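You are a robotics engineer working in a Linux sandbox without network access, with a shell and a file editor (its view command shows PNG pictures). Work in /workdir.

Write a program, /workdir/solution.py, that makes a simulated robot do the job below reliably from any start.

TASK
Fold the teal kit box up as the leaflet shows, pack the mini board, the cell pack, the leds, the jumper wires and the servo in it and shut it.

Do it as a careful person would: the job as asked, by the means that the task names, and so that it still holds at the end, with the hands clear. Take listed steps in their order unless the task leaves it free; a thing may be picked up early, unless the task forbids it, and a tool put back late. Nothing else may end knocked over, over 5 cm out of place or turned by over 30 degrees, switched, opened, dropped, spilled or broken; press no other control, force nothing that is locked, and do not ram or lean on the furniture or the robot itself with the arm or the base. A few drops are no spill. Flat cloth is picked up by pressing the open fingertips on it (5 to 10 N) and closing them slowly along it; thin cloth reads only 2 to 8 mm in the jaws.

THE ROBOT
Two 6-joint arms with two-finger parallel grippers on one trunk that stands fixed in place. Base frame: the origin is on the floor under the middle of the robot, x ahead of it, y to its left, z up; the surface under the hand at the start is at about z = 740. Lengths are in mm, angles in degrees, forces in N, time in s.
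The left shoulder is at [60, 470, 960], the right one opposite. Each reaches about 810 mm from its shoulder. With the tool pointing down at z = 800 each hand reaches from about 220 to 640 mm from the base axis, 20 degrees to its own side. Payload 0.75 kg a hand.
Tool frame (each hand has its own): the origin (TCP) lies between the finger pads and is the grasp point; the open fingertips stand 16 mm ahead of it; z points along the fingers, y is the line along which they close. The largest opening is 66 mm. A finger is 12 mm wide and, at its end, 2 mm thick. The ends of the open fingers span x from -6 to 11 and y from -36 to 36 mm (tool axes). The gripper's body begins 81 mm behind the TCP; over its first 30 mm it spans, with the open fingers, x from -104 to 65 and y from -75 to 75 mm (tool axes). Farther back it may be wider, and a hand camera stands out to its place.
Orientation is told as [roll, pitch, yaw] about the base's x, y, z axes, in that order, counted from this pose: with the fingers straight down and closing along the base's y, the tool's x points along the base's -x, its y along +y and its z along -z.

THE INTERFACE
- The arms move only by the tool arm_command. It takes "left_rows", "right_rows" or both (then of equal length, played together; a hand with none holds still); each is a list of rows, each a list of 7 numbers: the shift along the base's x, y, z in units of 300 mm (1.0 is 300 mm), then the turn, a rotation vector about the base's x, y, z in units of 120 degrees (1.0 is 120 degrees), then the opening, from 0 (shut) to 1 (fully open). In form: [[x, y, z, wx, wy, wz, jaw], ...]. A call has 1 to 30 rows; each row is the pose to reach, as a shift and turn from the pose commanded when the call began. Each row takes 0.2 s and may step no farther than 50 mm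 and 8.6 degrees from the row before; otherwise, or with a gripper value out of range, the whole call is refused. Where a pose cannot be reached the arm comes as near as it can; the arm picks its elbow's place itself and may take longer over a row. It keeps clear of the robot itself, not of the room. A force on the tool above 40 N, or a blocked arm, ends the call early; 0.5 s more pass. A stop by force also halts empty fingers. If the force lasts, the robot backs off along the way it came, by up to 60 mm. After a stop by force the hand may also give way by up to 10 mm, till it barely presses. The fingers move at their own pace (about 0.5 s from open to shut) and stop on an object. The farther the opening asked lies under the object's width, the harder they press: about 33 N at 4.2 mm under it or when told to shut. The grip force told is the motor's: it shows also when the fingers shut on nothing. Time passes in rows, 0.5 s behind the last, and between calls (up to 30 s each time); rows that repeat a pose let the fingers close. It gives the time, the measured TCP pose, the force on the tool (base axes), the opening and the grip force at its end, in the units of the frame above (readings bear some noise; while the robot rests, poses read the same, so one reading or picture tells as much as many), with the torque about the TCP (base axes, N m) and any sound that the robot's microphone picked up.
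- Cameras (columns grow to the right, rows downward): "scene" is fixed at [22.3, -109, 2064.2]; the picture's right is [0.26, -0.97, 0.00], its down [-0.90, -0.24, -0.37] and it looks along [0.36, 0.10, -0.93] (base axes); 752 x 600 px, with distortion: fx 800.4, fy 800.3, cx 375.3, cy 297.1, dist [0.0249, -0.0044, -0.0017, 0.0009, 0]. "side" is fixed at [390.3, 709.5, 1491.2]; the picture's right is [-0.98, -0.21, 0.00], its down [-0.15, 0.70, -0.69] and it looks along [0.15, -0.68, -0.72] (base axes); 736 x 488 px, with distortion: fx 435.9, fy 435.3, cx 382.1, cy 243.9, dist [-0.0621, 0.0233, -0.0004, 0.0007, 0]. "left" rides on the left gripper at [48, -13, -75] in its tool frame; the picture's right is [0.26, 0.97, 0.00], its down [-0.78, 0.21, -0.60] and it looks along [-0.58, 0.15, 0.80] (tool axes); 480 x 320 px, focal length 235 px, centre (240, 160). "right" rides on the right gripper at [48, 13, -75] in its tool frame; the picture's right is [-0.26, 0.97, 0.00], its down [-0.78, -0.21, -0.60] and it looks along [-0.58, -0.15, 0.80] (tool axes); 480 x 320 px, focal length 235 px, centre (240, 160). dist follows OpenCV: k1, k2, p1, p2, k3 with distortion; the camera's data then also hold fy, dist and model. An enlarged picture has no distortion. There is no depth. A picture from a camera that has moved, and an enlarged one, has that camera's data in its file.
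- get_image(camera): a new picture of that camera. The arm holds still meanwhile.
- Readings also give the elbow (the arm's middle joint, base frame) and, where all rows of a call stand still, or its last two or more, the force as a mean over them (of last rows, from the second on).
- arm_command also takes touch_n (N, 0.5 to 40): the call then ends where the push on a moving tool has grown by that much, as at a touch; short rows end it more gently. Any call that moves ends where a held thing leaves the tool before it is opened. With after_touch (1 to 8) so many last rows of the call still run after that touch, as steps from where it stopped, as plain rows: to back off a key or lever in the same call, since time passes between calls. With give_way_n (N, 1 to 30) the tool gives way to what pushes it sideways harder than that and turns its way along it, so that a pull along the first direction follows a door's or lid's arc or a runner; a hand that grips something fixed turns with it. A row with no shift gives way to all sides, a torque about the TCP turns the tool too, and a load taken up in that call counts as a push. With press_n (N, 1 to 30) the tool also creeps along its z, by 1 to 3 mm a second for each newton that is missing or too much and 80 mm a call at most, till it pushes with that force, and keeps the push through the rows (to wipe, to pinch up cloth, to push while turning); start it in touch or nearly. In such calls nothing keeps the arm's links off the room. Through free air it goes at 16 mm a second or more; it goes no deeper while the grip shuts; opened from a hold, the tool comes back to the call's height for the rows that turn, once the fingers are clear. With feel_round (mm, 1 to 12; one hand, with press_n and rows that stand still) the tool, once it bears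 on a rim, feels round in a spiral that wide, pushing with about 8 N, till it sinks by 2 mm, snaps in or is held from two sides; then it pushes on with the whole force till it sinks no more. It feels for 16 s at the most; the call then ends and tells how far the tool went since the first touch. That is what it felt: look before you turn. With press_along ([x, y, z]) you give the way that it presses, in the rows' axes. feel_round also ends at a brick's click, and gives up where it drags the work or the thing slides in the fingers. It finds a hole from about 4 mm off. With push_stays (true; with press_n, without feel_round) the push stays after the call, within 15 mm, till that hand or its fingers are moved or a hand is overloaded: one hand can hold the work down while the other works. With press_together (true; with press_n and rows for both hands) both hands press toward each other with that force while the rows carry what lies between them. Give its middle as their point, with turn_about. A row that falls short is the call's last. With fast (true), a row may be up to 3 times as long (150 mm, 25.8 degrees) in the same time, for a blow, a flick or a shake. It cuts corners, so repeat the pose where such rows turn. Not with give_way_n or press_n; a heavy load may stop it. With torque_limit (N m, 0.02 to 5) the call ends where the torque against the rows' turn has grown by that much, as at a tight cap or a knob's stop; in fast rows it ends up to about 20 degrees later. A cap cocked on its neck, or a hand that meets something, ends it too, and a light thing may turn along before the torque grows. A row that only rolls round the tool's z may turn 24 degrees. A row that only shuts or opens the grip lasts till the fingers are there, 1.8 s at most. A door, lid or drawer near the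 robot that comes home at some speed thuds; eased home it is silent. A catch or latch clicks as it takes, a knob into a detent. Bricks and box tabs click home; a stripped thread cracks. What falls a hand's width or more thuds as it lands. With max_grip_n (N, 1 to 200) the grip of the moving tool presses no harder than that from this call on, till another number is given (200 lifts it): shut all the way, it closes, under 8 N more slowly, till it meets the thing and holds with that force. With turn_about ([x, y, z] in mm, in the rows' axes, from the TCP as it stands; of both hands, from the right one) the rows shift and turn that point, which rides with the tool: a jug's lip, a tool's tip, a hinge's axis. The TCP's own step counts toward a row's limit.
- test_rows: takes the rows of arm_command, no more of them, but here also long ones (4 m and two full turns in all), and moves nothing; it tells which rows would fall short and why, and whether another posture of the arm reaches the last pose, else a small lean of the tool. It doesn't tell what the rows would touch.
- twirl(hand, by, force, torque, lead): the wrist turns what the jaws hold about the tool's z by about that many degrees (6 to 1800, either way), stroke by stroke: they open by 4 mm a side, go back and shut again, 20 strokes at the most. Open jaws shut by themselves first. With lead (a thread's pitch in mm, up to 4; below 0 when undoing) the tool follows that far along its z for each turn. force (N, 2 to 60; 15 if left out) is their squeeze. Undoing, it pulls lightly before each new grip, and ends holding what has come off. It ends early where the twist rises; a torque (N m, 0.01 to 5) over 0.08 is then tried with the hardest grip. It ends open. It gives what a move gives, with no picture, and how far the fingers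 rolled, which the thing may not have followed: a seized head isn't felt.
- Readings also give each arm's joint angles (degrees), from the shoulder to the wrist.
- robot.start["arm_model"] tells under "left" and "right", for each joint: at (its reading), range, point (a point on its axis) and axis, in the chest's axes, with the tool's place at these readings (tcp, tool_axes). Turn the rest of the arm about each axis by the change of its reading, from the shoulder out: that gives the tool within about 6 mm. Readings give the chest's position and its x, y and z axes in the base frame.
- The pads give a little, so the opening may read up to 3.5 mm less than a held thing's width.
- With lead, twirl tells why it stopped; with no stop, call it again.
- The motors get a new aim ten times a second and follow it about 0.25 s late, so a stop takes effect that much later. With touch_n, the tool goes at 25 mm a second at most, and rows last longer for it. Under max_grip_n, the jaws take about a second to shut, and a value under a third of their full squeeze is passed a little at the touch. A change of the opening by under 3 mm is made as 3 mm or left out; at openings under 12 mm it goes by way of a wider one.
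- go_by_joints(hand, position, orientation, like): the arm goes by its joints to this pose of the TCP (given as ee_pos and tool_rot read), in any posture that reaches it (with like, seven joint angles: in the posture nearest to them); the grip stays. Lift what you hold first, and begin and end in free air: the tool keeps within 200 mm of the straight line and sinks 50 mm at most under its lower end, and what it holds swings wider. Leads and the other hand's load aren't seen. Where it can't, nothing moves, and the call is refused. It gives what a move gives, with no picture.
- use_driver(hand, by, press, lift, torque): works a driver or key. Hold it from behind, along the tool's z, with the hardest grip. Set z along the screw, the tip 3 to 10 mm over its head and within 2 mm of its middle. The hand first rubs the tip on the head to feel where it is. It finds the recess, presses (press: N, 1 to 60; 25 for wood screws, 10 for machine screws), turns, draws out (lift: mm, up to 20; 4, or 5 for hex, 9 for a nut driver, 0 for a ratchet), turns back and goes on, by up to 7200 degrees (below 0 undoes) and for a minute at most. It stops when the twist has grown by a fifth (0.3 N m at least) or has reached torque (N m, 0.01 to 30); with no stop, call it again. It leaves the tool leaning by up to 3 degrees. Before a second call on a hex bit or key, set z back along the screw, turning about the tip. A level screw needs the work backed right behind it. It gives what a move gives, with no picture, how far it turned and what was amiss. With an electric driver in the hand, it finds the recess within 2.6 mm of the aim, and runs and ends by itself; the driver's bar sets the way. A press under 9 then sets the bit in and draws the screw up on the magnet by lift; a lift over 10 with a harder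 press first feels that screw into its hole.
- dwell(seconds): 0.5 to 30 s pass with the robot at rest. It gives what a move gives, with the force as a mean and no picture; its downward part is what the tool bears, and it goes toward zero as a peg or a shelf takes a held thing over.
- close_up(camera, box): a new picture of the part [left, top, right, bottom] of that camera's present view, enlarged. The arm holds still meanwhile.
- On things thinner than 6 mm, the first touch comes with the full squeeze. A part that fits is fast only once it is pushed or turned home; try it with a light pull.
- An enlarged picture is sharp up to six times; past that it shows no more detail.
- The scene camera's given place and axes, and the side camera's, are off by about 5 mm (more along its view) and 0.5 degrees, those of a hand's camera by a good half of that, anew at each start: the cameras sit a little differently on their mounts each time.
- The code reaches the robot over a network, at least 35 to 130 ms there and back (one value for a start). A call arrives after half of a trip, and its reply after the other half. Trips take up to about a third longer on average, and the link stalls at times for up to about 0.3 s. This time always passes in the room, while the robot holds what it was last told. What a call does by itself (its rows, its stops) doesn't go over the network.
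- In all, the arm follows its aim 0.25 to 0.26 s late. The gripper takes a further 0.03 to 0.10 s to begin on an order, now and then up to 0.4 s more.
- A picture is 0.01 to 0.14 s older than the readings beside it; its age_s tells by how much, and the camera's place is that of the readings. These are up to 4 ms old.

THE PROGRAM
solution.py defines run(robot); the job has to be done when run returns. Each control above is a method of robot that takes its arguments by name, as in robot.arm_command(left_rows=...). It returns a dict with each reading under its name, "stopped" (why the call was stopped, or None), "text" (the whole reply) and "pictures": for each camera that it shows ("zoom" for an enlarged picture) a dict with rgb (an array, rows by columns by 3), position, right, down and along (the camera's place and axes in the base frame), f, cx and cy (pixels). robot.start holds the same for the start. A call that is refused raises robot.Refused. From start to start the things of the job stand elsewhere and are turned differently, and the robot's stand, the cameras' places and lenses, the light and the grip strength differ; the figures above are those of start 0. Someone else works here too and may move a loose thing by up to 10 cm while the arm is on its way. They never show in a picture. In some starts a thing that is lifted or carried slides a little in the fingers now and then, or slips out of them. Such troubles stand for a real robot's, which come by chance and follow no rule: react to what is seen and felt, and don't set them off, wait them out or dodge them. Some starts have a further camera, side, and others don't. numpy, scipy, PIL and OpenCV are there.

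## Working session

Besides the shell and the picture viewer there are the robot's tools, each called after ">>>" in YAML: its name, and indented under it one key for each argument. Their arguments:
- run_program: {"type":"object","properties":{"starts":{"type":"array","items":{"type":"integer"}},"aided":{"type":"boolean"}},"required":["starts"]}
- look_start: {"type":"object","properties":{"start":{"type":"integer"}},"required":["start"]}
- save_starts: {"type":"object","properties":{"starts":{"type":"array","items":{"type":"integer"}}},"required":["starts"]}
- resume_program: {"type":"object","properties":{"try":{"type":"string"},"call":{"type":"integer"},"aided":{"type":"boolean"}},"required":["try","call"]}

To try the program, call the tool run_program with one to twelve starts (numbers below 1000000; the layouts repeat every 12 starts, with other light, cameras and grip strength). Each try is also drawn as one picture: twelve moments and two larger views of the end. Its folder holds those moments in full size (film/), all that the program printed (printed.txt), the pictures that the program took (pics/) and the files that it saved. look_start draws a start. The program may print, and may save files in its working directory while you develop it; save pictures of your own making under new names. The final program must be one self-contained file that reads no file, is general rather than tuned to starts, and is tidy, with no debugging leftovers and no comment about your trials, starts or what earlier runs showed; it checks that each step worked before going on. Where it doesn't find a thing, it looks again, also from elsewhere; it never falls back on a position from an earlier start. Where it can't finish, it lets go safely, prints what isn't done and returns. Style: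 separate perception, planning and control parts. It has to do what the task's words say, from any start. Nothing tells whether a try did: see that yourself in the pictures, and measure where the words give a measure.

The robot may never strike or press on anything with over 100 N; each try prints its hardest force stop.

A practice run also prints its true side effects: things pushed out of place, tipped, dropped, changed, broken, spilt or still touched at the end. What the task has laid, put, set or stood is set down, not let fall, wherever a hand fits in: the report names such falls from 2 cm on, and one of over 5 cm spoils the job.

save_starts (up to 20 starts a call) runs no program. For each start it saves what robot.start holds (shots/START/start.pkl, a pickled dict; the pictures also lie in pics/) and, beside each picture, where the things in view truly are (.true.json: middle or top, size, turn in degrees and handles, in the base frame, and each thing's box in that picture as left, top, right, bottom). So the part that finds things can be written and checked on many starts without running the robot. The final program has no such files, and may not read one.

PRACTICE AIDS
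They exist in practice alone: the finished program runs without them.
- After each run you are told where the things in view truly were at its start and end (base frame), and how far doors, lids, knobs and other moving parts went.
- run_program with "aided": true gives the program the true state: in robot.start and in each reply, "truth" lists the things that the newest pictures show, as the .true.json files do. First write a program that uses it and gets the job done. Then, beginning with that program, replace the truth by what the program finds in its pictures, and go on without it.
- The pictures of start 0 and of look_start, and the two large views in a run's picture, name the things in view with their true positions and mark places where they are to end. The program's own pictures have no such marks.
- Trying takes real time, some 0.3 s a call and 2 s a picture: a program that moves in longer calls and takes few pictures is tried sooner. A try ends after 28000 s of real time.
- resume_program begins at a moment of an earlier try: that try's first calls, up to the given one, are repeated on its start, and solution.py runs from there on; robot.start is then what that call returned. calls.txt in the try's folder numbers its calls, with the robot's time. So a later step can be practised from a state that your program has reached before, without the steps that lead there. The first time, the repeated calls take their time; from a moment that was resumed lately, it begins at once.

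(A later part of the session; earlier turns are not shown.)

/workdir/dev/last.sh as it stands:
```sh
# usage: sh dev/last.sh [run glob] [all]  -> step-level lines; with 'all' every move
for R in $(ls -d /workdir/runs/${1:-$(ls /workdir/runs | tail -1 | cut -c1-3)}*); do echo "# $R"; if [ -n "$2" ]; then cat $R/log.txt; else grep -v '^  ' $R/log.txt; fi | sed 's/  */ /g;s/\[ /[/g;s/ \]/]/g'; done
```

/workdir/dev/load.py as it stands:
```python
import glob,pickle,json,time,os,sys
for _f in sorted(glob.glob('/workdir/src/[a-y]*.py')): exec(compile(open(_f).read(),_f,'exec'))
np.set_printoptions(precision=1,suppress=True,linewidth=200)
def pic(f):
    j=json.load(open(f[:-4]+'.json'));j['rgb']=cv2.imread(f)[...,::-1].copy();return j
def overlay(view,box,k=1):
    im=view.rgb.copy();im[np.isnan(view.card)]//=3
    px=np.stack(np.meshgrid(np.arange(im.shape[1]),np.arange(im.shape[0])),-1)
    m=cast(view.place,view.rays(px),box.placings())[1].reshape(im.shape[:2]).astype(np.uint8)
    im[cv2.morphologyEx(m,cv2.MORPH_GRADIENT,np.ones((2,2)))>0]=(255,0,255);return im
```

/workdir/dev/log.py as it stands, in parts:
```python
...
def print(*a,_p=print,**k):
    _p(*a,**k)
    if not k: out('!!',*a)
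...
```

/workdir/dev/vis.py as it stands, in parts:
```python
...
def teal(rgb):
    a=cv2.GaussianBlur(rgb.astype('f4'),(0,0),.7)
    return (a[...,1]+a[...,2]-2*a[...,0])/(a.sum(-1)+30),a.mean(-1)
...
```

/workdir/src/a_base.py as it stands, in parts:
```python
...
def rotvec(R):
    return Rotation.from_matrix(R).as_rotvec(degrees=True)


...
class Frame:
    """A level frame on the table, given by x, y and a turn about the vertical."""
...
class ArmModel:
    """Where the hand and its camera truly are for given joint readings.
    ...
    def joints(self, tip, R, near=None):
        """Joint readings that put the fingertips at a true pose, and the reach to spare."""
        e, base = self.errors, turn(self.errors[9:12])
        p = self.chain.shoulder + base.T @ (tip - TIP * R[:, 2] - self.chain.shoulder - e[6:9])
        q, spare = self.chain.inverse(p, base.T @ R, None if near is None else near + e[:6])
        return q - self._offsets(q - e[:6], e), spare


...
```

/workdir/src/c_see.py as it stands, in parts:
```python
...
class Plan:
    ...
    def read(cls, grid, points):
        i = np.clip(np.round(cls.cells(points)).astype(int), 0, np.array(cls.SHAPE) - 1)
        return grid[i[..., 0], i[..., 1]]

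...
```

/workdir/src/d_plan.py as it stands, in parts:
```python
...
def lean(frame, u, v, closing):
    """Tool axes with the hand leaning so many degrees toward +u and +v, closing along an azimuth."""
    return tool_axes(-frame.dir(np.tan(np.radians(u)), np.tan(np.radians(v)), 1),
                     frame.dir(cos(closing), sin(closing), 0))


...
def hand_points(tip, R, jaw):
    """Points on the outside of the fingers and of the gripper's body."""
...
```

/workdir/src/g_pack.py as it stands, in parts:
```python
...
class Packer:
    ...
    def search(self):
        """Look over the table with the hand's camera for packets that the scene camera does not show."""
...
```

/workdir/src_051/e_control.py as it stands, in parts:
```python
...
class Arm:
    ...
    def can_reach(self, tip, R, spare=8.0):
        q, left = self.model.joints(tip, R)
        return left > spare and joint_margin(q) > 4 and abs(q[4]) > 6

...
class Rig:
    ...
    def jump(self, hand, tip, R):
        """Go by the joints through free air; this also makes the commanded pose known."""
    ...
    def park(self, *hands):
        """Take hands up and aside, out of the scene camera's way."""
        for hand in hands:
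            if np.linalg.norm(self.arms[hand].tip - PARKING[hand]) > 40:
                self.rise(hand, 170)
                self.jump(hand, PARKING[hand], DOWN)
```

>>> save_starts:
  starts: [204,205,206,207,208,209,210,211,212,213,214,215,216,217,218,219,220,221,222,223]

```text
shots/204: start.pkl, pics/000_scene.true.json, pics/000_right.true.json, pics/000_left.true.json, pics/000_side.true.json
shots/205: start.pkl, pics/000_scene.true.json, pics/000_right.true.json, pics/000_left.true.json, pics/000_side.true.json
shots/206: start.pkl, pics/000_scene.true.json, pics/000_right.true.json, pics/000_left.true.json, pics/000_side.true.json
shots/207: start.pkl, pics/000_scene.true.json, pics/000_right.true.json, pics/000_left.true.json, pics/000_side.true.json
shots/208: start.pkl, pics/000_scene.true.json, pics/000_right.true.json, pics/000_left.true.json, pics/000_side.true.json
shots/209: start.pkl, pics/000_scene.true.json, pics/000_right.true.json, pics/000_left.true.json, pics/000_side.true.json
shots/210: start.pkl, pics/000_scene.true.json, pics/000_right.true.json, pics/000_left.true.json, pics/000_side.true.json
shots/211: start.pkl, pics/000_scene.true.json, pics/000_right.true.json, pics/000_left.true.json, pics/000_side.true.json
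shots/212: start.pkl, pics/000_scene.true.json, pics/000_right.true.json, pics/000_left.true.json, pics/000_side.true.json
shots/213: start.pkl, pics/000_scene.true.json, pics/000_right.true.json, pics/000_left.true.json, pics/000_side.true.json
shots/214: start.pkl, pics/000_scene.true.json, pics/000_right.true.json, pics/000_left.true.json, pics/000_side.true.json
shots/215: start.pkl, pics/000_scene.true.json, pics/000_right.true.json, pics/000_left.true.json, pics/000_side.true.json
shots/216: start.pkl, pics/000_scene.true.json, pics/000_right.true.json, pics/000_left.true.json, pics/000_side.true.json
shots/217: start.pkl, pics/000_scene.true.json, pics/000_right.true.json, pics/000_left.true.json, pics/000_side.true.json
shots/218: start.pkl, pics/000_scene.true.json, pics/000_right.true.json, pics/000_left.true.json, pics/000_side.true.json
shots/219: start.pkl, pics/000_scene.true.json, pics/000_right.true.json, pics/000_left.true.json, pics/000_side.true.json
shots/220: start.pkl, pics/000_scene.true.json, pics/000_right.true.json, pics/000_left.true.json, pics/000_side.true.json
shots/221: start.pkl, pics/000_scene.true.json, pics/000_right.true.json, pics/000_left.true.json, pics/000_side.true.json
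shots/222: start.pkl, pics/000_scene.true.json, pics/000_right.true.json, pics/000_left.true.json, pics/000_side.true.json
shots/223: start.pkl, pics/000_scene.true.json, pics/000_right.true.json, pics/000_left.true.json, pics/000_side.true.json
```

```bash
cd /workdir; cat > dev/cast.py <<'E'
import sys,re; sys.path.insert(0,'/workdir/dev')
from load import *
def files(cam):
    d={}
    for f in glob.glob(f'/workdir/runs/*/pics/000_{cam}.png'): d[int(re.search(r'start(\d+)',f)[1])]=f
    for f in glob.glob(f'/workdir/shots/*/pics/000_{cam}.png'): d[int(re.search(r'shots/(\d+)',f)[1])]=f
    return dict(sorted(d.items()))
if __name__=='__main__':
  for cam in ('scene','left','right'):
    rows=[]
    for s,f in files(cam).items():
        rgb=cv2.GaussianBlur(cv2.imread(f)[...,::-1].astype(np.float32),(0,0),.7)
        h,sat,val=cv2.split(cv2.cvtColor(rgb/255,cv2.COLOR_RGB2HSV))
        w=rgb[(h>10)&(h<75)&(sat>.15)&(val>.1)]
        c=rgb[(h>165)&(h<205)&(sat>.5)&(val>.15)]
        if len(w)<2000 or len(c)<2000: continue
        w,c=np.median(w,0),np.median(c,0)
        hw=cv2.cvtColor(np.float32([[w/255]]),cv2.COLOR_RGB2HSV)[0,0]
        t=lambda x:x@[-2,1,1]/(x.sum()+30)
        g=WOOD_COLOUR/w*200
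        rows.append([s,*w,hw[0],hw[1]*100,100*t(w),100*t(c),100*t(c*g),*(c*g)])
    r=np.array(rows);print(cam,len(r),'  start woodRGB hue sat teal(wood) teal(card) bal, card bal')
    for q in (0,5,50,95,100): print(q,np.percentile(r,q,axis=0))
    print(r[np.argsort(r[:,6])[[0,1,-3,-2,-1]]])
E
python3 dev/cast.py
```

```text
scene 121   start woodRGB hue sat teal(wood) teal(card) bal, card bal
0 [  0.   98.6  87.9  62.5  28.2  23.4 -30.4  35.7  36.   38.1  81.9  85.1]
5 [  6.  121.6  95.9  66.9  29.1  39.9 -29.5  36.4  37.1  42.1  88.3  90.7]
50 [150.  142.2 111.5  78.3  31.   44.9 -26.2  38.2  38.3  48.1 100.9 102.7]
95 [217.  157.8 124.9  90.2  33.9  48.9 -21.6  40.6  39.4  50.8 106.9 108.5]
100 [223.  226.6 178.8 127.9  47.3  49.5  -9.4  49.   39.8  53.4 114.5 117.2]
[[122.  143.2 106.8  72.3  29.2  49.5 -30.4  36.3  39.4  45.6  98.8 100.7]
 [164.  154.1 115.2  78.5  29.1  49.  -30.3  36.2  38.6  38.1  81.9  85.1]
 [187.  139.8 124.8  93.9  40.4  32.8 -15.7  44.6  37.5  49.1 101.8 102.7]
 [167.  128.9 114.4  87.4  39.   32.2 -15.5  44.7  37.9  48.3 100.5 102.8]
 [166.   98.6  93.7  75.5  47.3  23.4  -9.4  49.   39.6  48.1 104.1 106.4]]
left 121   start woodRGB hue sat teal(wood) teal(card) bal, card bal
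0 [  0.   87.5  65.9  45.   28.2  37.3 -32.3  35.5  35.9  36.1  78.7  82.7]
5 [  6.  124.   95.5  64.8  29.6  39.8 -30.6  36.2  37.3  41.3  89.   93.3]
50 [150.  145.1 113.8  79.5  31.3  45.3 -26.5  38.2  38.5  46.8  97.9 101.4]
95 [217.  167.6 130.   92.5  33.7  50.3 -21.9  40.7  39.6  52.  108.5 112.7]
100 [223.  174.5 137.7  95.   36.2  51.9 -19.3  42.1  42.2  53.3 110.4 116.1]
[[ 14.  163.6 121.5  78.6  30.3  51.9 -32.3  35.6  39.2  37.2  80.9  85. ]
 [  0.  144.  107.   70.   30.1  51.4 -31.6  35.5  39.5  45.1  97.4 101. ]
 [113.  151.2 124.9  93.6  32.5  38.1 -21.   39.8  35.9  48.6  97.7  98. ]
 [170.  134.9 114.5  84.3  35.7  37.5 -19.6  41.6  37.3  44.6  91.6  95.1]
 [166.  137.  116.8  86.   36.2  37.3 -19.3  42.1  37.5  45.5  94.1  97. ]]
right 84   start woodRGB hue sat teal(wood) teal(card) bal, card bal
0 [  2.  111.5  84.2  56.3  28.2  30.8 -32.3  35.5  35.6  42.8  93.8  95.8]
5 [ 10.2 117.9  91.3  64.4  29.5  40.1 -29.6  36.9  36.8  45.3  95.4  97.7]
50 [155.5 137.2 107.6  76.   31.1  44.6 -26.1  38.1  38.5  48.9 102.3 105. ]
95 [211.8 158.  126.3  91.7  33.9  48.9 -21.6  40.3  40.1  52.8 111.5 115.1]
100 [220.  167.8 139.7 100.9  42.5  51.6 -14.1  45.2  41.2  58.1 125.9 133.3]
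[[102.  133.6  97.4  64.6  28.5  51.6 -32.3  35.5  40.3  42.8  94.7  97.6]
 [168.  149.7 112.3  76.4  29.4  48.9 -30.   36.8  39.5  47.9 103.1 106.1]
 [187.  165.9 139.7 100.9  35.9  39.2 -20.9  39.7  35.6  52.5 103.7 104.8]
 [158.  132.6 110.5  84.1  32.7  36.6 -19.8  41.9  37.7  49.8 103.1 105.2]
 [113.  138.6 126.2  95.9  42.5  30.8 -14.1  45.2  37.2  49.2 100.6 102.7]]
```

```bash
cd /workdir; sh dev/last.sh 056_start159 all | awk '/stations/{p=1} p' | cut -c1-170 | head -90
```

```text
stations [(420, -23), (380, -26), (380, -28), (390, -137), (390, -137)] cam [0.4 -0.2 1.] off [-7.9 -7. -0.2] found 5 edge [np.float64(184.0), np.float64(184.0)]
== 70 put the mini board aside (sim 75 real 55)
 71 hover:35 R -184,-225,58 e -2,-1,-2 F 1,1,1 | 
 hand sees mini board [-0.7 2.3] 0 [72. 44. 17.]
 73 carry:74 R -174,-215,8 e -0,-3,3 F -0,-2,1 | 
 74 carry:75 R -177,-212,2 e -4,-4,-0 F -6,-5,9 | 
 75 carry:76 R -174,-210,1 e -1,-1,-1 F -3,-1,2 | 
!! put the mini board aside: the mini board is not in the fingers
 76 let_go:110 R -173,-211,71 e 1,-1,-0 F -1,-1,-4 | 
 77 take:99 R -174,-212,171 e 1,-2,1 F 0,0,-3 | 
 79 look [410.7 -17.7] 14.8 q0.88 err [-0.4 0.4 -0.] 
== 81 put the mini board aside (sim 89 real 64)
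 82 hover:35 R -246,-168,67 e 0,0,0 F 1,0,2 | 
!! put the mini board aside: a pose was out of reach
 83 let_go:110 R -245,-167,67 e 0,0,0 F 1,0,2 | 
 84 take:99 R -249,-170,166 e -4,-2,-4 F -1,1,-2 | 
 86 look [410.7 -17.7] 14.8 q0.88 err [-0.4 0.4 -0.] 
== 88 put the mini board aside (sim 98 real 70)
 89 hover:35 R -247,-167,78 e 0,0,0 F -0,-0,2 | 
!! put the mini board aside: a pose was out of reach
 90 let_go:110 R -248,-168,77 e 0,0,0 F -0,-1,2 | 
 91 take:99 R -249,-170,166 e -1,-2,-4 F 1,-1,-4 | 
 93 look [410.7 -17.7] 14.8 q0.88 err [-0.4 0.4 -0.] 
== 95 put the mini board aside (sim 106 real 75)
 96 hover:35 R -245,-168,74 e 0,0,0 F 0,1,2 | 
!! put the mini board aside: a pose was out of reach
 97 let_go:110 R -245,-168,74 e 0,0,0 F 1,1,2 | 
 98 take:99 R -248,-171,167 e -3,-2,-3 F -0,0,-2 | 
 100 look [410.7 -17.7] 14.8 q0.88 err [-0.4 0.4 -0.] 
== 102 put the mini board aside (sim 114 real 81)
 103 hover:35 R -246,-168,75 e 0,0,0 F 2,-0,3 | 
!! put the mini board aside: a pose was out of reach
 104 let_go:110 R -246,-168,75 e 0,0,0 F 0,-1,3 | 
 105 take:99 R -249,-170,167 e -3,-2,-3 F -0,-0,-4 | 
 107 look [410.7 -17.7] 14.8 q0.88 err [-0.4 0.4 -0.] 
== 109 move the box for the near wall (sim 123 real 86)
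 110 press:25 L -3,199,99 e -3,-1,-1 F -2,5,2 | 
 111 look [410.7 -17.6] 14.8 q0.88 err [-0.4 0.4 -0.] 
 112 press:29 L -3,201,14 e -3,1,-1 F 0,-1,1 | 
 113 press:30 L -3,200,5 e -3,0,2 F -4,7,23 | 
 114 press:25 R -2,-173,96 e -2,1,-4 F -6,-2,1 | 
 115 look [411. -18.1] 14.8 q0.87 err [-0.1 -0. -0.] 
 116 press:29 R -2,-172,12 e -2,2,-4 F 1,0,1 | 
 117 press:30 R -1,-172,4 e -1,2,2 F -3,-1,18 | 
 118 look [411.1 -18.] 14.8 q0.88 err [-0. -0. -0.] 
 119 drag:76 L 52,185,5 e -3,-3,1 F -8,4,13 R -39,-177,5 e -0,-4,0 F 8,-1,7 | box(428,-19,1 y4 t0) 
 120 drag:81 L 54,185,5 e -4,-6,0 F -3,-4,8 R -39,-177,5 e -0,-8,0 F -6,-8,17 | 
 121 drag:81 L 59,189,5 e -0,-5,1 F 0,-6,3 R -38,-175,4 e 0,-11,-0 F -8,-8,21 | 
 122 look [421.2 -24.5] 3.7 q0.91 err [0.1 0.5 0.8] 
 123 drag:76 L 23,205,5 e -0,0,-0 F -10,4,14 R -25,-173,5 e 1,-3,0 F 8,0,6 | box(429,-19,0 y1 t0) 
 124 drag:81 L 24,205,5 e 0,1,-1 F -10,5,15 R -25,-172,5 e 1,-6,0 F -3,-7,14 | 
 125 drag:81 L 24,206,5 e 0,2,-1 F -10,7,15 R -25,-172,5 e 2,-9,0 F -2,-9,18 | 
 126 look [420.9 -25.5] 1.2 q0.90 err [-0.2 0.5 0.4] 
 127 drag:86 L 13,207,92 e -2,-1,-3 F 0,-0,-3 R -18,-171,92 e -1,0,-3 F 1,0,-4 | 
 128 take:99 L 14,207,166 e -1,-0,-4 F -0,-0,-2 | 
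 130 take:99 R -18,-173,167 e -0,-2,-3 F 0,1,-4 | 
 132 look [420.9 -25.6] 1.2 q0.91 err [-0.1 0.5 0.4] 
== 134 fold the near wall (sim 151 real 109)
 135 press:25 L 28,-46,85 e -4,-0,0 F -8,9,0 | 
 136 look [421. -25.6] 1.2 q0.92 err [-0.1 0.5 0.4] 
 137 press:29 L 29,-48,17 e -3,-2,2 F -7,7,3 | 
 138 press:30 L 29,-48,3 e -3,-2,1 F -2,4,27 | 
 139 look [421.4 -26.2] 1.2 q0.91 err [-0.7 -0.1 0.4] 
 140 lift_edge:112 R -125,-60,16 e -1,-2,-1 F 1,0,3 | 
 141 lift_edge:113 R -126,-60,7 e -2,-2,2 F -2,-3,17 | 
 142 lift_edge:119 R -119,-58,7 e -2,-0,2 F -9,-7,11 | 
 143 lift_edge:121 L 30,-48,4 e -2,-3,1 F -1,10,29 R -116,-58,8 e 2,0,0 F -11,-5,6 | 
 144 lift_edge:126 R -104,-58,44 e -1,-0,-1 F -10,-0,0 | NW=40 
 145 lift_edge:129 L 29,-48,4 e -2,-3,1 F -0,2,21 R -124,-59,34 e -2,-1,-3 F -0,-0,2 | NW=15 
 146 press:25 L 30,-50,5 e 1,-2,1 F -7,7,3 | 
 147 press:25 L 28,-47,25 e -2,1,-5 F 8,-10,-5 | 
 148 press:25 L 51,33,28 e 1,1,-2 F -9,8,1 | 
 149 press:29 L 51,33,15 e 1,1,-1 F -8,7,2 | 
 150 press:30 L 51,32,4 e 1,-0,1 F -5,5,24 | box(430,-21,0 y1 t0) 
 151 look [422. -27.6] 1.2 q1.00 err [-0. 0.5 0.4] 
 152 fold_over:153 R -116,-47,11 e 1,0,1 F -7,-6,8 | 
 153 fold_over:154 R -43,-48,37 e -1,-2,-3 F -9,-5,9 w31.8 | NW=138 nbe=-5 nfe=-5 
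 154 fold_over:161 R -38,-48,32 e -2,-2,0 F -13,-10,21 w32.5 | NW=147 nbe=-25 nfe=-25 
 155 fold_over:161 R -34,-48,25 e -1,-2,-1 F -8,-5,19 w31.5 | NW=158 nbe=-66 nfe=-66 
 156 fold_over:161 R -34,-48,22 e -3,-2,1 F -13,-9,30 w31.8 | NW=162 nbe=-79 nfe=-77 
 157 fold_over:162 R -78,-46,49 e 0,1,-2 F 5,4,-3 | NW=86 nbe=-38 nfe=-38 
 158 fold_over:163 R -79,-45,83 e -0,2,-2 F 0,0,-3 | 
 159 take:99 L 53,32,5 e 1,-1,0 F -5,4,1 | box(432,-22,0 y1 t0) 
 160 take:99 L 46,40,165 e -1,2,-5 F 0,-1,-3 | 
 162 take:99 R -79,-45,167 e -1,1,-3 F -0,1,-4 | 
164 look [423.3 -28.3] 1.6 q0.88 err [-0.8 -0.3 0.8] NW=86 nfe=-37 nbe=-60(-38)
== 166 move the box for the far wall (sim 200 real 138)
 167 press:25 L -3,197,97 e -3,-3,-3 F -4,4,1 | 
 168 look [423.3 -28.4] 1.6 q0.88 err [-0.8 -0.4 0.8] nbe=-60(-38)
 169 press:29 L -3,199,13 e -3,-1,-2 F 1,-1,2 | 
```

```bash
cd /workdir; sh dev/last.sh 056_start159 all | awk '/== 166/{p=1} p' | cut -c1-170 | tail -n +15 | head -40
cat > solution.py <<'E'
import glob
for _f in sorted(glob.glob('/workdir/src/[a-y]*.py')): exec(compile(open(_f).read(),_f,'exec'))
def run(robot):
    rig=Rig(robot);rig.park(*HANDS)
    a=rig.right
    def test(poses):
        p0,R0=a.told
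        rows=[np.r_[(t-TIP*R[:,2]-p0)/300,rotvec(R@R0.T)/120,1].tolist() for t,R in poses]
        return robot.test_rows(right_rows=rows)
    r=test([(np.array([x,-220,745.]),DOWN) for x in range(330,150,-10)])
    print(r)
E
```

```text
 180 look [381.1 -26.4] 2.9 q0.86 err [0.1 -0.4 0.1] nbe=-60(-38)
 181 drag:86 L -16,202,90 e -3,-1,-4 F -0,0,-3 R -10,-173,93 e -1,0,-3 F -0,0,-3 | 
 182 take:99 L -15,203,166 e -2,-0,-4 F -0,-0,-2 | 
 184 take:99 R -9,-175,168 e 0,-1,-2 F -0,-0,-3 | 
 186 look [379.9 -26.] 3.0 q0.88 err [-0.1 0. 0.2] nbe=-60(-38)
== 188 fold the far wall (sim 226 real 156)
 190 press:25 R -32,48,84 e -0,2,-1 F 1,0,2 | 
 191 look [379.9 -25.9] 3.0 q0.88 err [-0.2 0.1 0.2] nbe=-60(-38)
 191 press:29 R -32,47,84 e -0,2,-1 F 1,0,2 | 
!! fold the far wall: the right hand cannot reach [346. 18. 778.]
 192 let_go:110 R -32,8,138 e 0,1,-2 F 5,4,-2 | 
 193 take:99 R -32,6,167 e -0,0,-3 F -1,1,-3 | 
195 look [380. -26.] 3.0 q0.90 err [-0. 0. 0.2] FAR=-1 ffe=1 nbe=-60(-38) fbe=0
== 197 fold the far wall (sim 236 real 164)
 199 press:25 R -33,47,82 e -1,1,-3 F -0,-0,1 | 
 200 look [380.1 -25.9] 3.0 q0.89 err [-0. 0.1 0.2] nbe=-60(-38)
 200 press:29 R -33,46,82 e -1,1,-3 F -0,-0,1 | 
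!! fold the far wall: the right hand cannot reach [346. 18. 778.]
 201 let_go:110 R -33,6,135 e -0,1,-3 F 3,4,-2 | 
 202 take:99 R -33,6,167 e -0,0,-3 F 0,1,-3 | 
204 look [380.1 -26.] 3.0 q0.90 err [-0. 0. 0.2] FAR=-1 ffe=1 nbe=-60(-38) fbe=0
== 206 fold the far wall (sim 246 real 172)
 208 press:25 R -31,47,83 e 1,1,-2 F 0,0,3 | 
 209 look [380.1 -25.9] 3.0 q0.89 err [0. 0.1 0.2] nbe=-60(-38)
 209 press:29 R -31,47,83 e 1,1,-2 F 0,0,3 | 
!! fold the far wall: the right hand cannot reach [346. 18. 778.]
 210 let_go:110 R -30,6,136 e 1,0,-3 F 5,4,-2 | 
 211 take:99 R -30,6,168 e 1,-0,-2 F 0,1,-4 | 
213 look [380.1 -26.] 3.0 q0.90 err [-0. 0. 0.2] FAR=-1 ffe=1 nbe=-60(-38) fbe=0
== 215 fold the far wall (sim 256 real 179)
 217 press:25 R -32,45,83 e -0,-1,-2 F 1,0,3 | 
 218 look [380.1 -25.9] 3.0 q0.90 err [0. 0.1 0.2] nbe=-60(-38)
 218 press:29 R -32,45,83 e -0,-1,-2 F 1,0,3 | 
!! fold the far wall: the right hand cannot reach [346. 18. 778.]
 219 let_go:110 R -30,3,138 e 2,-1,-2 F 4,5,-2 | 
 220 take:99 R -29,2,168 e 3,-2,-2 F -0,-0,-4 | 
222 look [380.1 -26.] 3.0 q0.90 err [-0. 0. 0.2] FAR=-1 ffe=1 nbe=-60(-38) fbe=0
== 224 fold the far wall (sim 266 real 186)
 226 press:25 R -31,46,82 e 1,-0,-3 F -2,-1,2 | 
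 227 look [380.1 -25.9] 3.0 q0.89 err [0. 0.1 0.2] nbe=-60(-38)
```

>>> run_program:
  starts: [159]

```text
start 159: the program ran to its end; ended at 4 s after 3 calls; force stops 0; side effects: none; picture: runs/059_start159/film.png
truly, at the start (base frame, mm): teal kit box middle [418.0, -10.0, 741.0], turned 15.0 degrees; mini board middle [305.0, -261.0, 748.0], turned -114.0 degrees; teal kit box inside top [418.0, -8.0, 743.0], turned 15.0 degrees; cell pack middle [378.0, -361.0, 748.0], turned 47.0 degrees; leds middle [527.0, -285.0, 748.0], turned 68.0 degrees; jumper wires middle [276.0, -380.0, 748.0], turned -96.0 degrees; servo middle [467.0, -368.0, 749.0], turned 82.0 degrees; teal kit box left side middle [301.0, -40.0, 741.0], turned to 0.0 degrees (shut 90.0, open 0.0); teal kit box left back ear middle [275.0, 64.0, 741.0], turned to 0.0 degrees (shut 90.0, open 0.0); teal kit box back wall middle [390.0, 97.0, 741.0], turned to -0.0 degrees (shut 90.0, open 0.0); teal kit box left front ear middle [329.0, -144.0, 741.0], turned to -0.0 degrees (shut 90.0, open 0.0); teal kit box front wall middle [446.0, -117.0, 741.0], turned to -0.0 degrees (shut 90.0, open 0.0); teal kit box wall top middle [454.0, -149.0, 741.0], turned to -0.0 degrees (shut 90.0, open 0.0); teal kit box right side middle [535.0, 20.0, 741.0], turned to -0.0 degrees (shut 90.0, open 0.0); teal kit box left lid wing middle [257.0, 175.0, 741.0], turned to 0.0 degrees (shut 90.0, open 0.0); teal kit box lid middle [364.0, 199.0, 741.0], turned to 0.0 degrees (shut 90.0, open 0.0)
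truly, at the end (base frame, mm): teal kit box middle [418.0, -10.0, 741.0], turned 15.0 degrees; mini board middle [305.0, -261.0, 748.0], turned -114.0 degrees; teal kit box inside top [418.0, -8.0, 743.0], turned 15.0 degrees; cell pack middle [378.0, -361.0, 748.0], turned 47.0 degrees; leds middle [527.0, -285.0, 748.0], turned 68.0 degrees; jumper wires middle [276.0, -380.0, 748.0], turned -96.0 degrees; servo middle [467.0, -368.0, 749.0], turned 82.0 degrees; keypad case middle [395.0, 563.0, 757.0], turned -90.0 degrees; green keycap middle [295.0, 442.0, 746.0], turned -88.0 degrees; white keycap middle [347.0, 443.0, 746.0], turned -96.0 degrees; pink keycap middle [399.0, 442.0, 746.0], turned -89.0 degrees; purple keycap middle [295.0, 392.0, 746.0], turned -92.0 degrees; blue keycap middle [347.0, 393.0, 746.0], turned -94.0 degrees; switch holder middle [345.0, 738.0, 747.0], turned -90.0 degrees; yellow keycap middle [399.0, 393.0, 746.0], turned -83.0 degrees; brass knob middle [465.0, 422.0, 748.0], turned -90.0 degrees
truly, parts that move: teal kit box left side turns from 90 (shut) to 0 (open) degrees: 0 at the start, 0 to 0 on the way, 0 at the end; teal kit box left back ear turns from 90 (shut) to 0 (open) degrees: 0 at the start, 0 to 0 on the way, 0 at the end; teal kit box back wall turns from 90 (shut) to 0 (open) degrees: -0 at the start, -0 to -0 on the way, -0 at the end; teal kit box left front ear turns from 90 (shut) to 0 (open) degrees: -0 at the start, -0 to -0 on the way, -0 at the end; teal kit box front wall turns from 90 (shut) to 0 (open) degrees: -0 at the start, -0 to -0 on the way, -0 at the end; teal kit box wall top turns from 90 (shut) to 0 (open) degrees: -0 at the start, -0 to -0 on the way, -0 at the end; teal kit box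 right side turns from 90 (shut) to 0 (open) degrees: -0 at the start, -0 to -0 on the way, -0 at the end; teal kit box left lid wing turns from 90 (shut) to 0 (open) degrees: 0 at the start, 0 to 0 on the way, 0 at the end
{'stopped': None, 'text': "right hand would fall short: row 11, 12, 13, 14, 15, 16, 17, 18 (row 11: the arm would meet the robot's body; short by 6.0 mm and 0.0 degrees; no clear posture reaches the last pose from here)", 'right hand would fall short': "row 11, 12, 13, 14, 15, 16, 17, 18 (row 11: the arm would meet the robot's body; short by 6.0 mm and 0.0 degrees; no clear posture reaches the last pose from here)", 'pictures': {}}
```

```bash
cd /workdir; cat > solution.py <<'E'
import glob,pickle
for _f in sorted(glob.glob('/workdir/src/[a-y]*.py')): exec(compile(open(_f).read(),_f,'exec'))
def run(robot):
    rig=Rig(robot);rig.park(*HANDS);rng=np.random.default_rng(0);out=[]
    for hand in ('right','left'):
      a=rig.arms[hand];sg=-1 if hand=='right' else 1
      rig.jump(hand,np.array([400,sg*250,860.]),DOWN)
      n=0
      while n<(420 if hand=='right' else 120):
        y=sg*rng.uniform(-100,460);z=rng.choice([745,745,760,790,830,870]);jaw=rng.choice([0,1])
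        R=lean(Frame(0,0,0),rng.uniform(-35,45),rng.uniform(-35,35),rng.uniform(0,360))
        xs=np.arange(400,105,-10.)
        if not all(a.can_reach(np.array([x,y,z]),R,3) for x in (400,300,200)): continue
        p0,R0=a.told;n+=1
        rows=[np.r_[(np.array([x,y,z])-TIP*R[:,2]-p0)/300,rotvec(R@R0.T)/120,jaw].tolist() for x in xs]
        try: r=robot.test_rows(**{hand+'_rows':rows})
        except robot.Refused as e: out.append((hand,y,z,R,jaw,'refused '+str(e)));continue
        out.append((hand,y,z,R,jaw,r['text']))
      rig.park(hand)
    pickle.dump(out,open('probe.pkl','wb'))
E
```

```text
(no output)
```

>>> run_program:
  starts: [159]
  aided: true

```text
start 159: the program ran to its end; ended at 37 s after 548 calls; force stops 0; side effects: none; picture: runs/060_start159/film.png
truly, at the start (base frame, mm): teal kit box middle [418.0, -10.0, 741.0], turned 15.0 degrees; mini board middle [305.0, -261.0, 748.0], turned -114.0 degrees; teal kit box inside top [418.0, -8.0, 743.0], turned 15.0 degrees; cell pack middle [378.0, -361.0, 748.0], turned 47.0 degrees; leds middle [527.0, -285.0, 748.0], turned 68.0 degrees; jumper wires middle [276.0, -380.0, 748.0], turned -96.0 degrees; servo middle [467.0, -368.0, 749.0], turned 82.0 degrees; teal kit box left side middle [301.0, -40.0, 741.0], turned to 0.0 degrees (shut 90.0, open 0.0); teal kit box left back ear middle [275.0, 64.0, 741.0], turned to 0.0 degrees (shut 90.0, open 0.0); teal kit box back wall middle [390.0, 97.0, 741.0], turned to -0.0 degrees (shut 90.0, open 0.0); teal kit box left front ear middle [329.0, -144.0, 741.0], turned to -0.0 degrees (shut 90.0, open 0.0); teal kit box front wall middle [446.0, -117.0, 741.0], turned to -0.0 degrees (shut 90.0, open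 0.0); teal kit box wall top middle [454.0, -149.0, 741.0], turned to -0.0 degrees (shut 90.0, open 0.0); teal kit box right side middle [535.0, 20.0, 741.0], turned to -0.0 degrees (shut 90.0, open 0.0); teal kit box left lid wing middle [257.0, 175.0, 741.0], turned to 0.0 degrees (shut 90.0, open 0.0); teal kit box lid middle [364.0, 199.0, 741.0], turned to 0.0 degrees (shut 90.0, open 0.0)
truly, at the end (base frame, mm): teal kit box middle [418.0, -10.0, 741.0], turned 15.0 degrees; mini board middle [305.0, -261.0, 748.0], turned -114.0 degrees; teal kit box inside top [418.0, -8.0, 743.0], turned 15.0 degrees; cell pack middle [378.0, -361.0, 748.0], turned 47.0 degrees; leds middle [527.0, -285.0, 748.0], turned 68.0 degrees; jumper wires middle [276.0, -380.0, 748.0], turned -96.0 degrees; servo middle [467.0, -368.0, 749.0], turned 82.0 degrees; keypad case middle [395.0, 563.0, 757.0], turned -90.0 degrees; green keycap middle [295.0, 442.0, 746.0], turned -88.0 degrees; white keycap middle [347.0, 443.0, 746.0], turned -96.0 degrees; pink keycap middle [399.0, 442.0, 746.0], turned -89.0 degrees; purple keycap middle [295.0, 392.0, 746.0], turned -92.0 degrees; blue keycap middle [347.0, 393.0, 746.0], turned -94.0 degrees; switch holder middle [345.0, 738.0, 747.0], turned -90.0 degrees; yellow keycap middle [399.0, 393.0, 746.0], turned -83.0 degrees; brass knob middle [465.0, 422.0, 748.0], turned -90.0 degrees
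truly, parts that move: teal kit box left side turns from 90 (shut) to 0 (open) degrees: 0 at the start, 0 to 0 on the way, 0 at the end; teal kit box left back ear turns from 90 (shut) to 0 (open) degrees: 0 at the start, 0 to 0 on the way, 0 at the end; teal kit box back wall turns from 90 (shut) to 0 (open) degrees: -0 at the start, -0 to -0 on the way, -0 at the end; teal kit box left front ear turns from 90 (shut) to 0 (open) degrees: -0 at the start, -0 to -0 on the way, -0 at the end; teal kit box front wall turns from 90 (shut) to 0 (open) degrees: -0 at the start, -0 to -0 on the way, -0 at the end; teal kit box wall top turns from 90 (shut) to 0 (open) degrees: -0 at the start, -0 to -0 on the way, -0 at the end; teal kit box right side turns from 90 (shut) to 0 (open) degrees: -0 at the start, -0 to -0 on the way, -0 at the end; teal kit box left lid wing turns from 90 (shut) to 0 (open) degrees: 0 at the start, 0 to 0 on the way, 0 at the end
```

```bash
cd /workdir; cat > dev/probe.py <<'E'
import sys,re; sys.path.insert(0,'/workdir/dev')
from load import *
import collections
P=pickle.load(open('/workdir/runs/060_start159/probe.pkl','rb'))
print(collections.Counter(re.sub(r'[\d.]+','',re.sub(r'(\d+, )+','',t[5]))[:130] for t in P).most_common(8))
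D=[]
for hand,y,z,R,jaw,t in P:
    m=re.search(r"row (\d+): the arm would meet the robot's body; short by ([\d.]+) mm and ([\d.]+) deg",t)
    if m and int(m[1])>1: D.append((hand,np.array([400-10*(int(m[1])-1)+float(m[2]),y,z]),R,jaw,float(m[2]),float(m[3])))
print(len(D))
def pred(tip,R,jaw,top):
    p=hand_points(tip,R,66*jaw)
    dz=np.maximum(p[:,2]-top,0)
    return p
if __name__=='__main__':
  for d in D[:25]:
    p=hand_points(d[1],d[2],66*d[3]);print(d[0],d[1],d[2][:,2]*100,d[2][:,0]*100,d[3:],'minx low',[round(p[p[:,2]<h,0].min()) if (p[:,2]<h).any() else None for h in (800,830,860,900)])
E
python3 dev/probe.py
```

```text
[("right hand would fall short: row  (row : the arm would meet the robot's body; short by  mm and  degrees; no clear posture reaches ", 310), ("left hand would fall short: row  (row : the arm would meet the robot's body; short by  mm and  degrees; no clear posture reaches t", 90), ('every row is in reach', 56), ('right hand would fall short: row  (row : joint  at its end ( is at the shoulder); short by  mm and  degrees; no clear posture reac', 52), ('left hand would fall short: row  (row : joint  at its end ( is at the shoulder); short by  mm and  degrees; no clear posture reach', 14), ('right hand would fall short: row  (row : joint  at its end ( is at the shoulder); short by  mm and  degrees; another posture of th', 10), ('left hand would fall short: row  (row : joint  at its end ( is at the shoulder); short by  mm and  degrees; another posture of the', 5), ("right hand would fall short: row  (row : the arm can't take that pose from this posture; short by  mm and  degrees; no clear postu", 2)]
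400
right [ 330.  -256.7  790. ] [ 45.7  49.5 -73.9] [71.  29.8 63.8] (np.int64(0), 10.0, 0.0) minx low [195, 175, 175, 175]
right [ 211.  -411.1  790. ] [-39.6  -4.9 -91.7] [ 38.7  89.6 -21.5] (np.int64(1), 11.0, 0.0) minx low [238, 179, 178, 178]
right [234.    1.6 745. ] [-14.   24.  -96.1] [-46.2 -87.4 -15.1] (np.int64(1), 4.0, 0.0) minx low [185, 179, 179, 179]
right [ 233.  -285.5  830. ] [ 39.7 -24.5 -88.4] [ 15.  -93.3  32.6] (np.int64(0), 13.0, 0.0) minx low [None, 230, 192, 134]
right [ 227.  -220.1  745. ] [-21.3  19.2 -95.8] [-62.9 -77.7  -1.6] (np.int64(0), 7.0, 0.0) minx low [208, 193, 184, 184]
right [ 247.  -398.6  745. ] [-22.6  47.4 -85.1] [86.7 49.6  4.6] (np.int64(0), 7.0, 0.0) minx low [233, 176, 162, 162]
right [ 194.  -340.8  745. ] [-51.7  44.  -73.5] [-82.2 -49.4  28.3] (np.int64(0), 4.0, 0.0) minx low [189, 185, 183, 183]
right [ 215.  -252.3  830. ] [ -0.3 -52.7 -85. ] [ -0.1 -85.   52.7] (np.int64(1), 5.0, 0.0) minx low [None, 180, 163, 148]
right [ 235.  -324.3  760. ] [-12.  -34.  -93.3] [-47.8 -80.4  35.4] (np.int64(0), 5.0, 0.0) minx low [217, 208, 178, 178]
right [ 191.  -311.3  830. ] [-59.3  36.5 -71.8] [ 74.2  -9.8 -66.3] (np.int64(1), 11.0, 0.0) minx low [None, 176, 176, 176]
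right [ 194.  -201.8  790. ] [-57.2  43.7 -69.4] [ 74.2  -8.4 -66.5] (np.int64(0), 4.0, 0.0) minx low [190, 190, 190, 190]
right [ 205.  -209.5  745. ] [-50.6  36.2 -78.3] [-55.4 -83.2  -2.7] (np.int64(1), 5.0, 0.0) minx low [179, 179, 179, 179]
right [ 160.  -409.6  870. ] [-51.    8.9 -85.5] [ 79.3  43.4 -42.8] (np.int64(0), 10.0, 0.0) minx low [None, None, None, 155]
right [ 267.  -293.5  790. ] [ 38.6 -39.8 -83.3] [-31.1  79.3 -52.3] (np.int64(1), 7.0, 0.0) minx low [210, 180, 163, 151]
right [ 191. -382.  870.] [ 39.5 -19.  -89.9] [ 88.1 -19.9  42.9] (np.int64(0), 11.0, 0.0) minx low [None, None, None, 159]
right [214.   -8.7 830. ] [-10.5  47.9 -87.2] [10.  87.7 47. ] (np.int64(1), 4.0, 0.0) minx low [None, 248, 169, 161]
right [ 213. -220.  760.] [-38.8 -50.8 -76.9] [ 51.4 -81.2  27.7] (np.int64(0), 13.0, 0.0) minx low [206, 177, 177, 177]
right [209. -79. 830.] [-30.2  34.7 -88.8] [ 41.9 -78.8 -45.1] (np.int64(0), 9.0, 0.0) minx low [None, 208, 201, 197]
right [231.    0.8 830. ] [ 48.5 -23.8 -84.1] [-46.   74.8 -47.7] (np.int64(0), 11.0, 0.0) minx low [None, 227, 176, 124]
right [ 237.  -298.1  745. ] [ -9.2 -34.5 -93.4] [-53.3  80.9 -24.7] (np.int64(0), 7.0, 0.0) minx low [209, 194, 173, 173]
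right [ 207.  -224.1  745. ] [-49.5   1.2 -86.9] [ 7.1 99.7 -2.7] (np.int64(0), 7.0, 0.0) minx low [205, 205, 187, 187]
right [ 175.  -237.6  830. ] [-56.   42.  -71.4] [ 80.6  47.6 -35.2] (np.int64(1), 5.0, 0.0) minx low [None, 178, 164, 164]
right [ 169.  -347.5  830. ] [-46.   29.2 -83.9] [-74.8 -63.7  18.8] (np.int64(0), 9.0, 0.0) minx low [None, 166, 164, 164]
right [ 256.  -449.8  745. ] [  1.6 -55.3 -83.3] [ 13.6  82.7 -54.6] (np.int64(1), 6.0, 0.0) minx low [196, 180, 179, 179]
right [ 195.  -182.1  790. ] [-61.7   2.3 -78.7] [ 65.5  56.9 -49.7] (np.int64(1), 5.0, 0.0) minx low [207, 176, 176, 176]
```

```bash
cd /workdir; cat > /tmp/t.py <<'E'
import sys; sys.path.insert(0,'/workdir/dev')
from probe import *
H=[hand_points(d[1],d[2],66*d[3]) for d in D]
for X0 in (150,160,170,180):
  for Z0 in (820,830,840,850,860,870):
    r=np.array([np.hypot(np.maximum(p[:,0]-X0,0),np.maximum(p[:,2]-Z0,0)).min() for p in H])
    print(X0,Z0,np.percentile(r,[0,5,25,50,75,95,99,100]))
for Z0 in (840,850,860,870,880):
    r=np.array([np.r_[p[p[:,2]<Z0,0],999].min() for p in H]);print(Z0,np.percentile(r,[0,5,25,50,75,90,95,99,100]))
X0,Z0=160,830
r=np.array([np.hypot(np.maximum(p[:,0]-X0,0),np.maximum(p[:,2]-Z0,0)).min() for p in H])
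for i in np.argsort(-r)[:14]: d=D[i];print(round(r[i]),d[0],d[1],d[2][:,2]*100,d[2][:,0]*100,d[3:])
E
python3 /tmp/t.py
```

```text
[("right hand would fall short: row  (row : the arm would meet the robot's body; short by  mm and  degrees; no clear posture reaches ", 310), ("left hand would fall short: row  (row : the arm would meet the robot's body; short by  mm and  degrees; no clear posture reaches t", 90), ('every row is in reach', 56), ('right hand would fall short: row  (row : joint  at its end ( is at the shoulder); short by  mm and  degrees; no clear posture reac', 52), ('left hand would fall short: row  (row : joint  at its end ( is at the shoulder); short by  mm and  degrees; no clear posture reach', 14), ('right hand would fall short: row  (row : joint  at its end ( is at the shoulder); short by  mm and  degrees; another posture of th', 10), ('left hand would fall short: row  (row : joint  at its end ( is at the shoulder); short by  mm and  degrees; another posture of the', 5), ("right hand would fall short: row  (row : the arm can't take that pose from this posture; short by  mm and  degrees; no clear postu", 2)]
400
150 820 [ 7.4 20.2 28.5 31.9 41.6 58.8 65.3 75.2]
150 830 [ 0.  15.1 25.8 29.5 37.2 52.4 58.8 65.2]
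150 840 [ 0.   8.7 22.8 28.2 34.3 49.6 55.6 61.4]
150 850 [ 0.   3.7 19.7 27.3 31.4 46.  52.6 54.5]
150 860 [ 0.   0.  16.6 25.8 30.5 42.5 51.8 54.2]
150 870 [ 0.   0.  12.6 24.6 29.6 40.4 51.2 54.2]
160 820 [ 2.1 12.7 19.4 23.1 33.9 51.8 59.2 75.2]
160 830 [ 0.   8.8 16.9 20.1 30.1 46.3 51.3 65.2]
160 840 [ 0.   3.9 14.1 18.7 26.1 40.9 46.7 55.2]
160 850 [ 0.   0.  11.5 17.9 22.9 37.8 44.5 49.9]
160 860 [ 0.   0.   8.6 16.6 20.8 35.1 41.8 44.2]
160 870 [ 0.   0.   4.6 15.3 20.  30.7 41.2 44.2]
170 820 [ 0.   5.9  9.8 15.3 27.4 47.3 57.7 67.8]
170 830 [ 0.   2.   8.1 11.2 21.9 39.4 48.1 63.3]
170 840 [ 0.   0.   5.4  9.2 17.5 33.7 39.6 55.2]
170 850 [ 0.   0.   2.7  8.3 14.1 29.6 34.9 45.2]
170 860 [ 0.   0.   0.7  7.3 12.2 26.1 33.4 38. ]
170 870 [ 0.   0.   0.   5.9 10.5 23.9 31.4 34.2]
180 820 [ 0.   0.   1.5  7.8 20.7 44.6 53.7 58.8]
180 830 [ 0.   0.   0.   3.1 15.3 36.9 46.3 54.4]
180 840 [ 0.   0.   0.   0.5 10.7 28.2 37.7 50. ]
180 850 [ 0.   0.   0.   0.   6.1 22.3 28.2 45.2]
180 860 [ 0.   0.   0.   0.   3.7 18.  24.2 35.2]
180 870 [ 0.   0.   0.   0.   2.1 15.6 22.2 26.2]
840 [ 82.3 166.7 176.9 180.7 197.1 212.2 999.  999.  999. ]
850 [ 80.8 157.3 173.4 178.7 189.6 205.8 999.  999.  999. ]
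860 [ 80.8 149.7 170.7 178.  184.1 202.5 265.7 999.  999. ]
870 [ 36.8 142.6 166.9 177.  182.3 194.3 201.4 208.4 224.9]
880 [ 36.8 123.  162.2 175.4 180.1 187.  195.6 204.2 219.2]
65 left [246.  335.7 830. ] [ 12.6 -41.7 -90. ] [98.2 -7.5 17.2] (np.int64(0), 6.0, 0.0)
59 right [ 188.  -426.7  870. ] [-56.2 -17.6 -80.8] [-11.6  98.4 -13.4] (np.int64(1), 8.0, 0.0)
55 right [ 201.  -426.6  870. ] [-24.4  37.4 -89.5] [ 12.1 -90.3 -41.1] (np.int64(0), 11.0, 0.0)
55 right [ 222.  -323.6  830. ] [-11.7  56.  -82. ] [97.8 21.1  0.4] (np.int64(1), 12.0, 0.0)
51 right [ 234.  -338.8  830. ] [ 31.9  26.3 -91.1] [-25.9  94.8  18.3] (np.int64(0), 4.0, 0.0)
51 right [ 194.  -454.8  870. ] [-49.1  33.9 -80.3] [ 42.8 -70.9 -56.1] (np.int64(0), 4.0, 0.0)
50 right [ 214.  -396.1  870. ] [ 46.5 -42.4 -77.8] [ 37.  -70.5  60.5] (np.int64(0), 4.0, 0.0)
49 left [213.  386.9 830. ] [-20.2  27.6 -94. ] [ -9.7 -96.  -26.1] (np.int64(0), 13.0, 0.0)
49 left [191.  432.9 870. ] [-29.5  -3.9 -95.5] [-61.9  76.9  16. ] (np.int64(1), 11.0, 0.0)
49 right [ 223. -233.  790.] [-20.4 -30.3 -93.1] [ 21.7 -94.1  25.9] (np.int64(0), 13.0, 0.0)
48 right [ 195.  -417.4  870. ] [-23.1   5.9 -97.1] [-35.6 -93.4   2.8] (np.int64(1), 5.0, 0.0)
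48 right [ 187.  -443.5  870. ] [-46.2   2.7 -88.7] [-67.6  63.6  37.1] (np.int64(0), 7.0, 0.0)
48 left [220.   87.8 790. ] [-23.6   7.3 -96.9] [29.7 95.5  0. ] (np.int64(0), 10.0, 0.0)
48 right [ 213.  -413.4  870. ] [ 39.9 -49.9 -76.9] [ 68.6 -39.4  61.1] (np.int64(0), 13.0, 0.0)
```

```bash
cd /workdir; grep -l "has moved" runs/*/log.txt; cat > /tmp/t.py <<'E'
import sys; sys.path.insert(0,'/workdir/dev')
from load import *
K=pickle.load(open('/workdir/runs/056_start159/kept.pkl','rb'))[188]
m=ArmModel('right');m.errors=K['arms']['right'][0];b=Box(*K['box'])
R=lean(b,0,-32,-90);q=None
for z in (190,85,60,40,20,0):
    q,sp=m.joints(b.at(-32,46,z),R,q);print(z,q,sp,m.joints(b.at(-32,46,z),R)[0])
E
python3 /tmp/t.py; cat dev/dry.py
```

```text
190 [  50.9   26.7   80.1   30.7   48.2 -147.3] 110.06569057298879 [  50.9   26.7   80.1   30.7   48.2 -147.3]
85 [  51.    35.5   87.    39.2   34.8 -159. ] 131.90692330778228 [  51.    35.5   87.    39.2   34.8 -159. ]
60 [  51.    38.2   87.6   42.    32.1 -162.4] 133.80277978259608 [  51.    38.2   87.6   42.    32.1 -162.4]
40 [  51.    40.5   87.8   44.4   30.2 -165.3] 134.36973774030326 [  51.    40.5   87.8   44.4   30.2 -165.3]
20 [  51.    43.    87.7   47.    28.4 -168.3] 134.08889024106242 [  51.    43.    87.7   47.    28.4 -168.3]
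0 [  51.    45.6   87.4   49.8   26.8 -171.5] 132.9617475255307 [  51.    45.6   87.4   49.8   26.8 -171.5]
"""kinematic dry run of all steps round their stations"""
import glob,pickle,sys
for _f in sorted(glob.glob('/workdir/src/[a-y]*.py')): exec(compile(open(_f).read(),_f,'exec'))
class Fake:
    class Refused(Exception): pass
    start=pickle.load(open('/workdir/shots/1/start.pkl','rb'))
def send(s,rows):
    for h,p in rows.items():
        a=s.arms[h]
        for r in p:
            if np.abs(r[2]-a.q).max()>30: s.warn.add('jump')
            s.spare=min(s.spare,a.model.joints(r[1].tip,r[1].R,r[2])[1]);a.q=r[2]
        a.told,a.aim,a.wanted,a.drag=p[-1];a.width=a.aim.jaw
    return 30
def jump(s,h,tip,R):
    a=s.arms[h];a.q,sp=a.model.joints(tip,R);assert sp>0;a.told=a.model.chain.forward(a.q);a.aim=Aim(force=0).after(a.aim);a.adopt()
Rig._send=send;Rig.jump=jump;Eyes.look=lambda s,*d:s.box
job=Job(Fake());f=job.folder;job.rig.warn=set();job.rig.spare=99
class T: inside=np.full(Plan.SHAPE,50.)
job.eyes.table=T
W={'near wall':85,'far wall':85};E={e:88 for e in EARS}
steps=[('near wall',{},'NW',lambda:f.fold_wall(-1,0)),('far wall',{},'FAR',lambda:f.fold_wall(1,0))]
steps+=[('front',W,e,lambda s=s:f.fold_ear(*s)) for e,s in EARS.items()]
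steps+=[('front',W|E,'sq',lambda:f.square_walls([-1,1],0)),('front',W|E,'WT',lambda:f.crease_wall_top(0)),('front',W|E,'front',f.fold_front),('front',W|E,'secure',f.secure_front)]
steps+=[('near wing',{},'nwg',lambda:f.fold_wing(-1,0)),('lid',{},'fwg',lambda:f.fold_wing(1,0)),('lid',{},'TK',lambda:f.crease_tuck(0)),('lid',{},'BW',f.fold_back_wall),('lid',{'back wall':28},'shut',f.shut_lid)]
d=float(sys.argv[1])
for st,folds,name,act in steps:
    x,y,yaw=(TRAY_STATIONS|LID_STATIONS)[st];o=[]
    extra=[(30,0,0)] if 'near' in st else []
    for dx,dy,da in [(0,0,0)]+[(d*cos(a),d*sin(a),w) for a in range(0,360,45) for w in(-3.5,3.5)]+extra:
        job.eyes.box=Box(x+dx,y+dy,yaw+da,folds);job.rig.warn=set();job.rig.spare=99
        try: job.rig.park(*HANDS);act()
        except Trouble as t: job.rig.warn.add(str(t)[4:9]+str(t)[-16:])
        if job.rig.warn: o.append((round(dx),round(dy),da,*job.rig.warn))
        if (dx,dy)==(0,0): sp=job.rig.spare
    print(name,'spare',round(sp),o)
```

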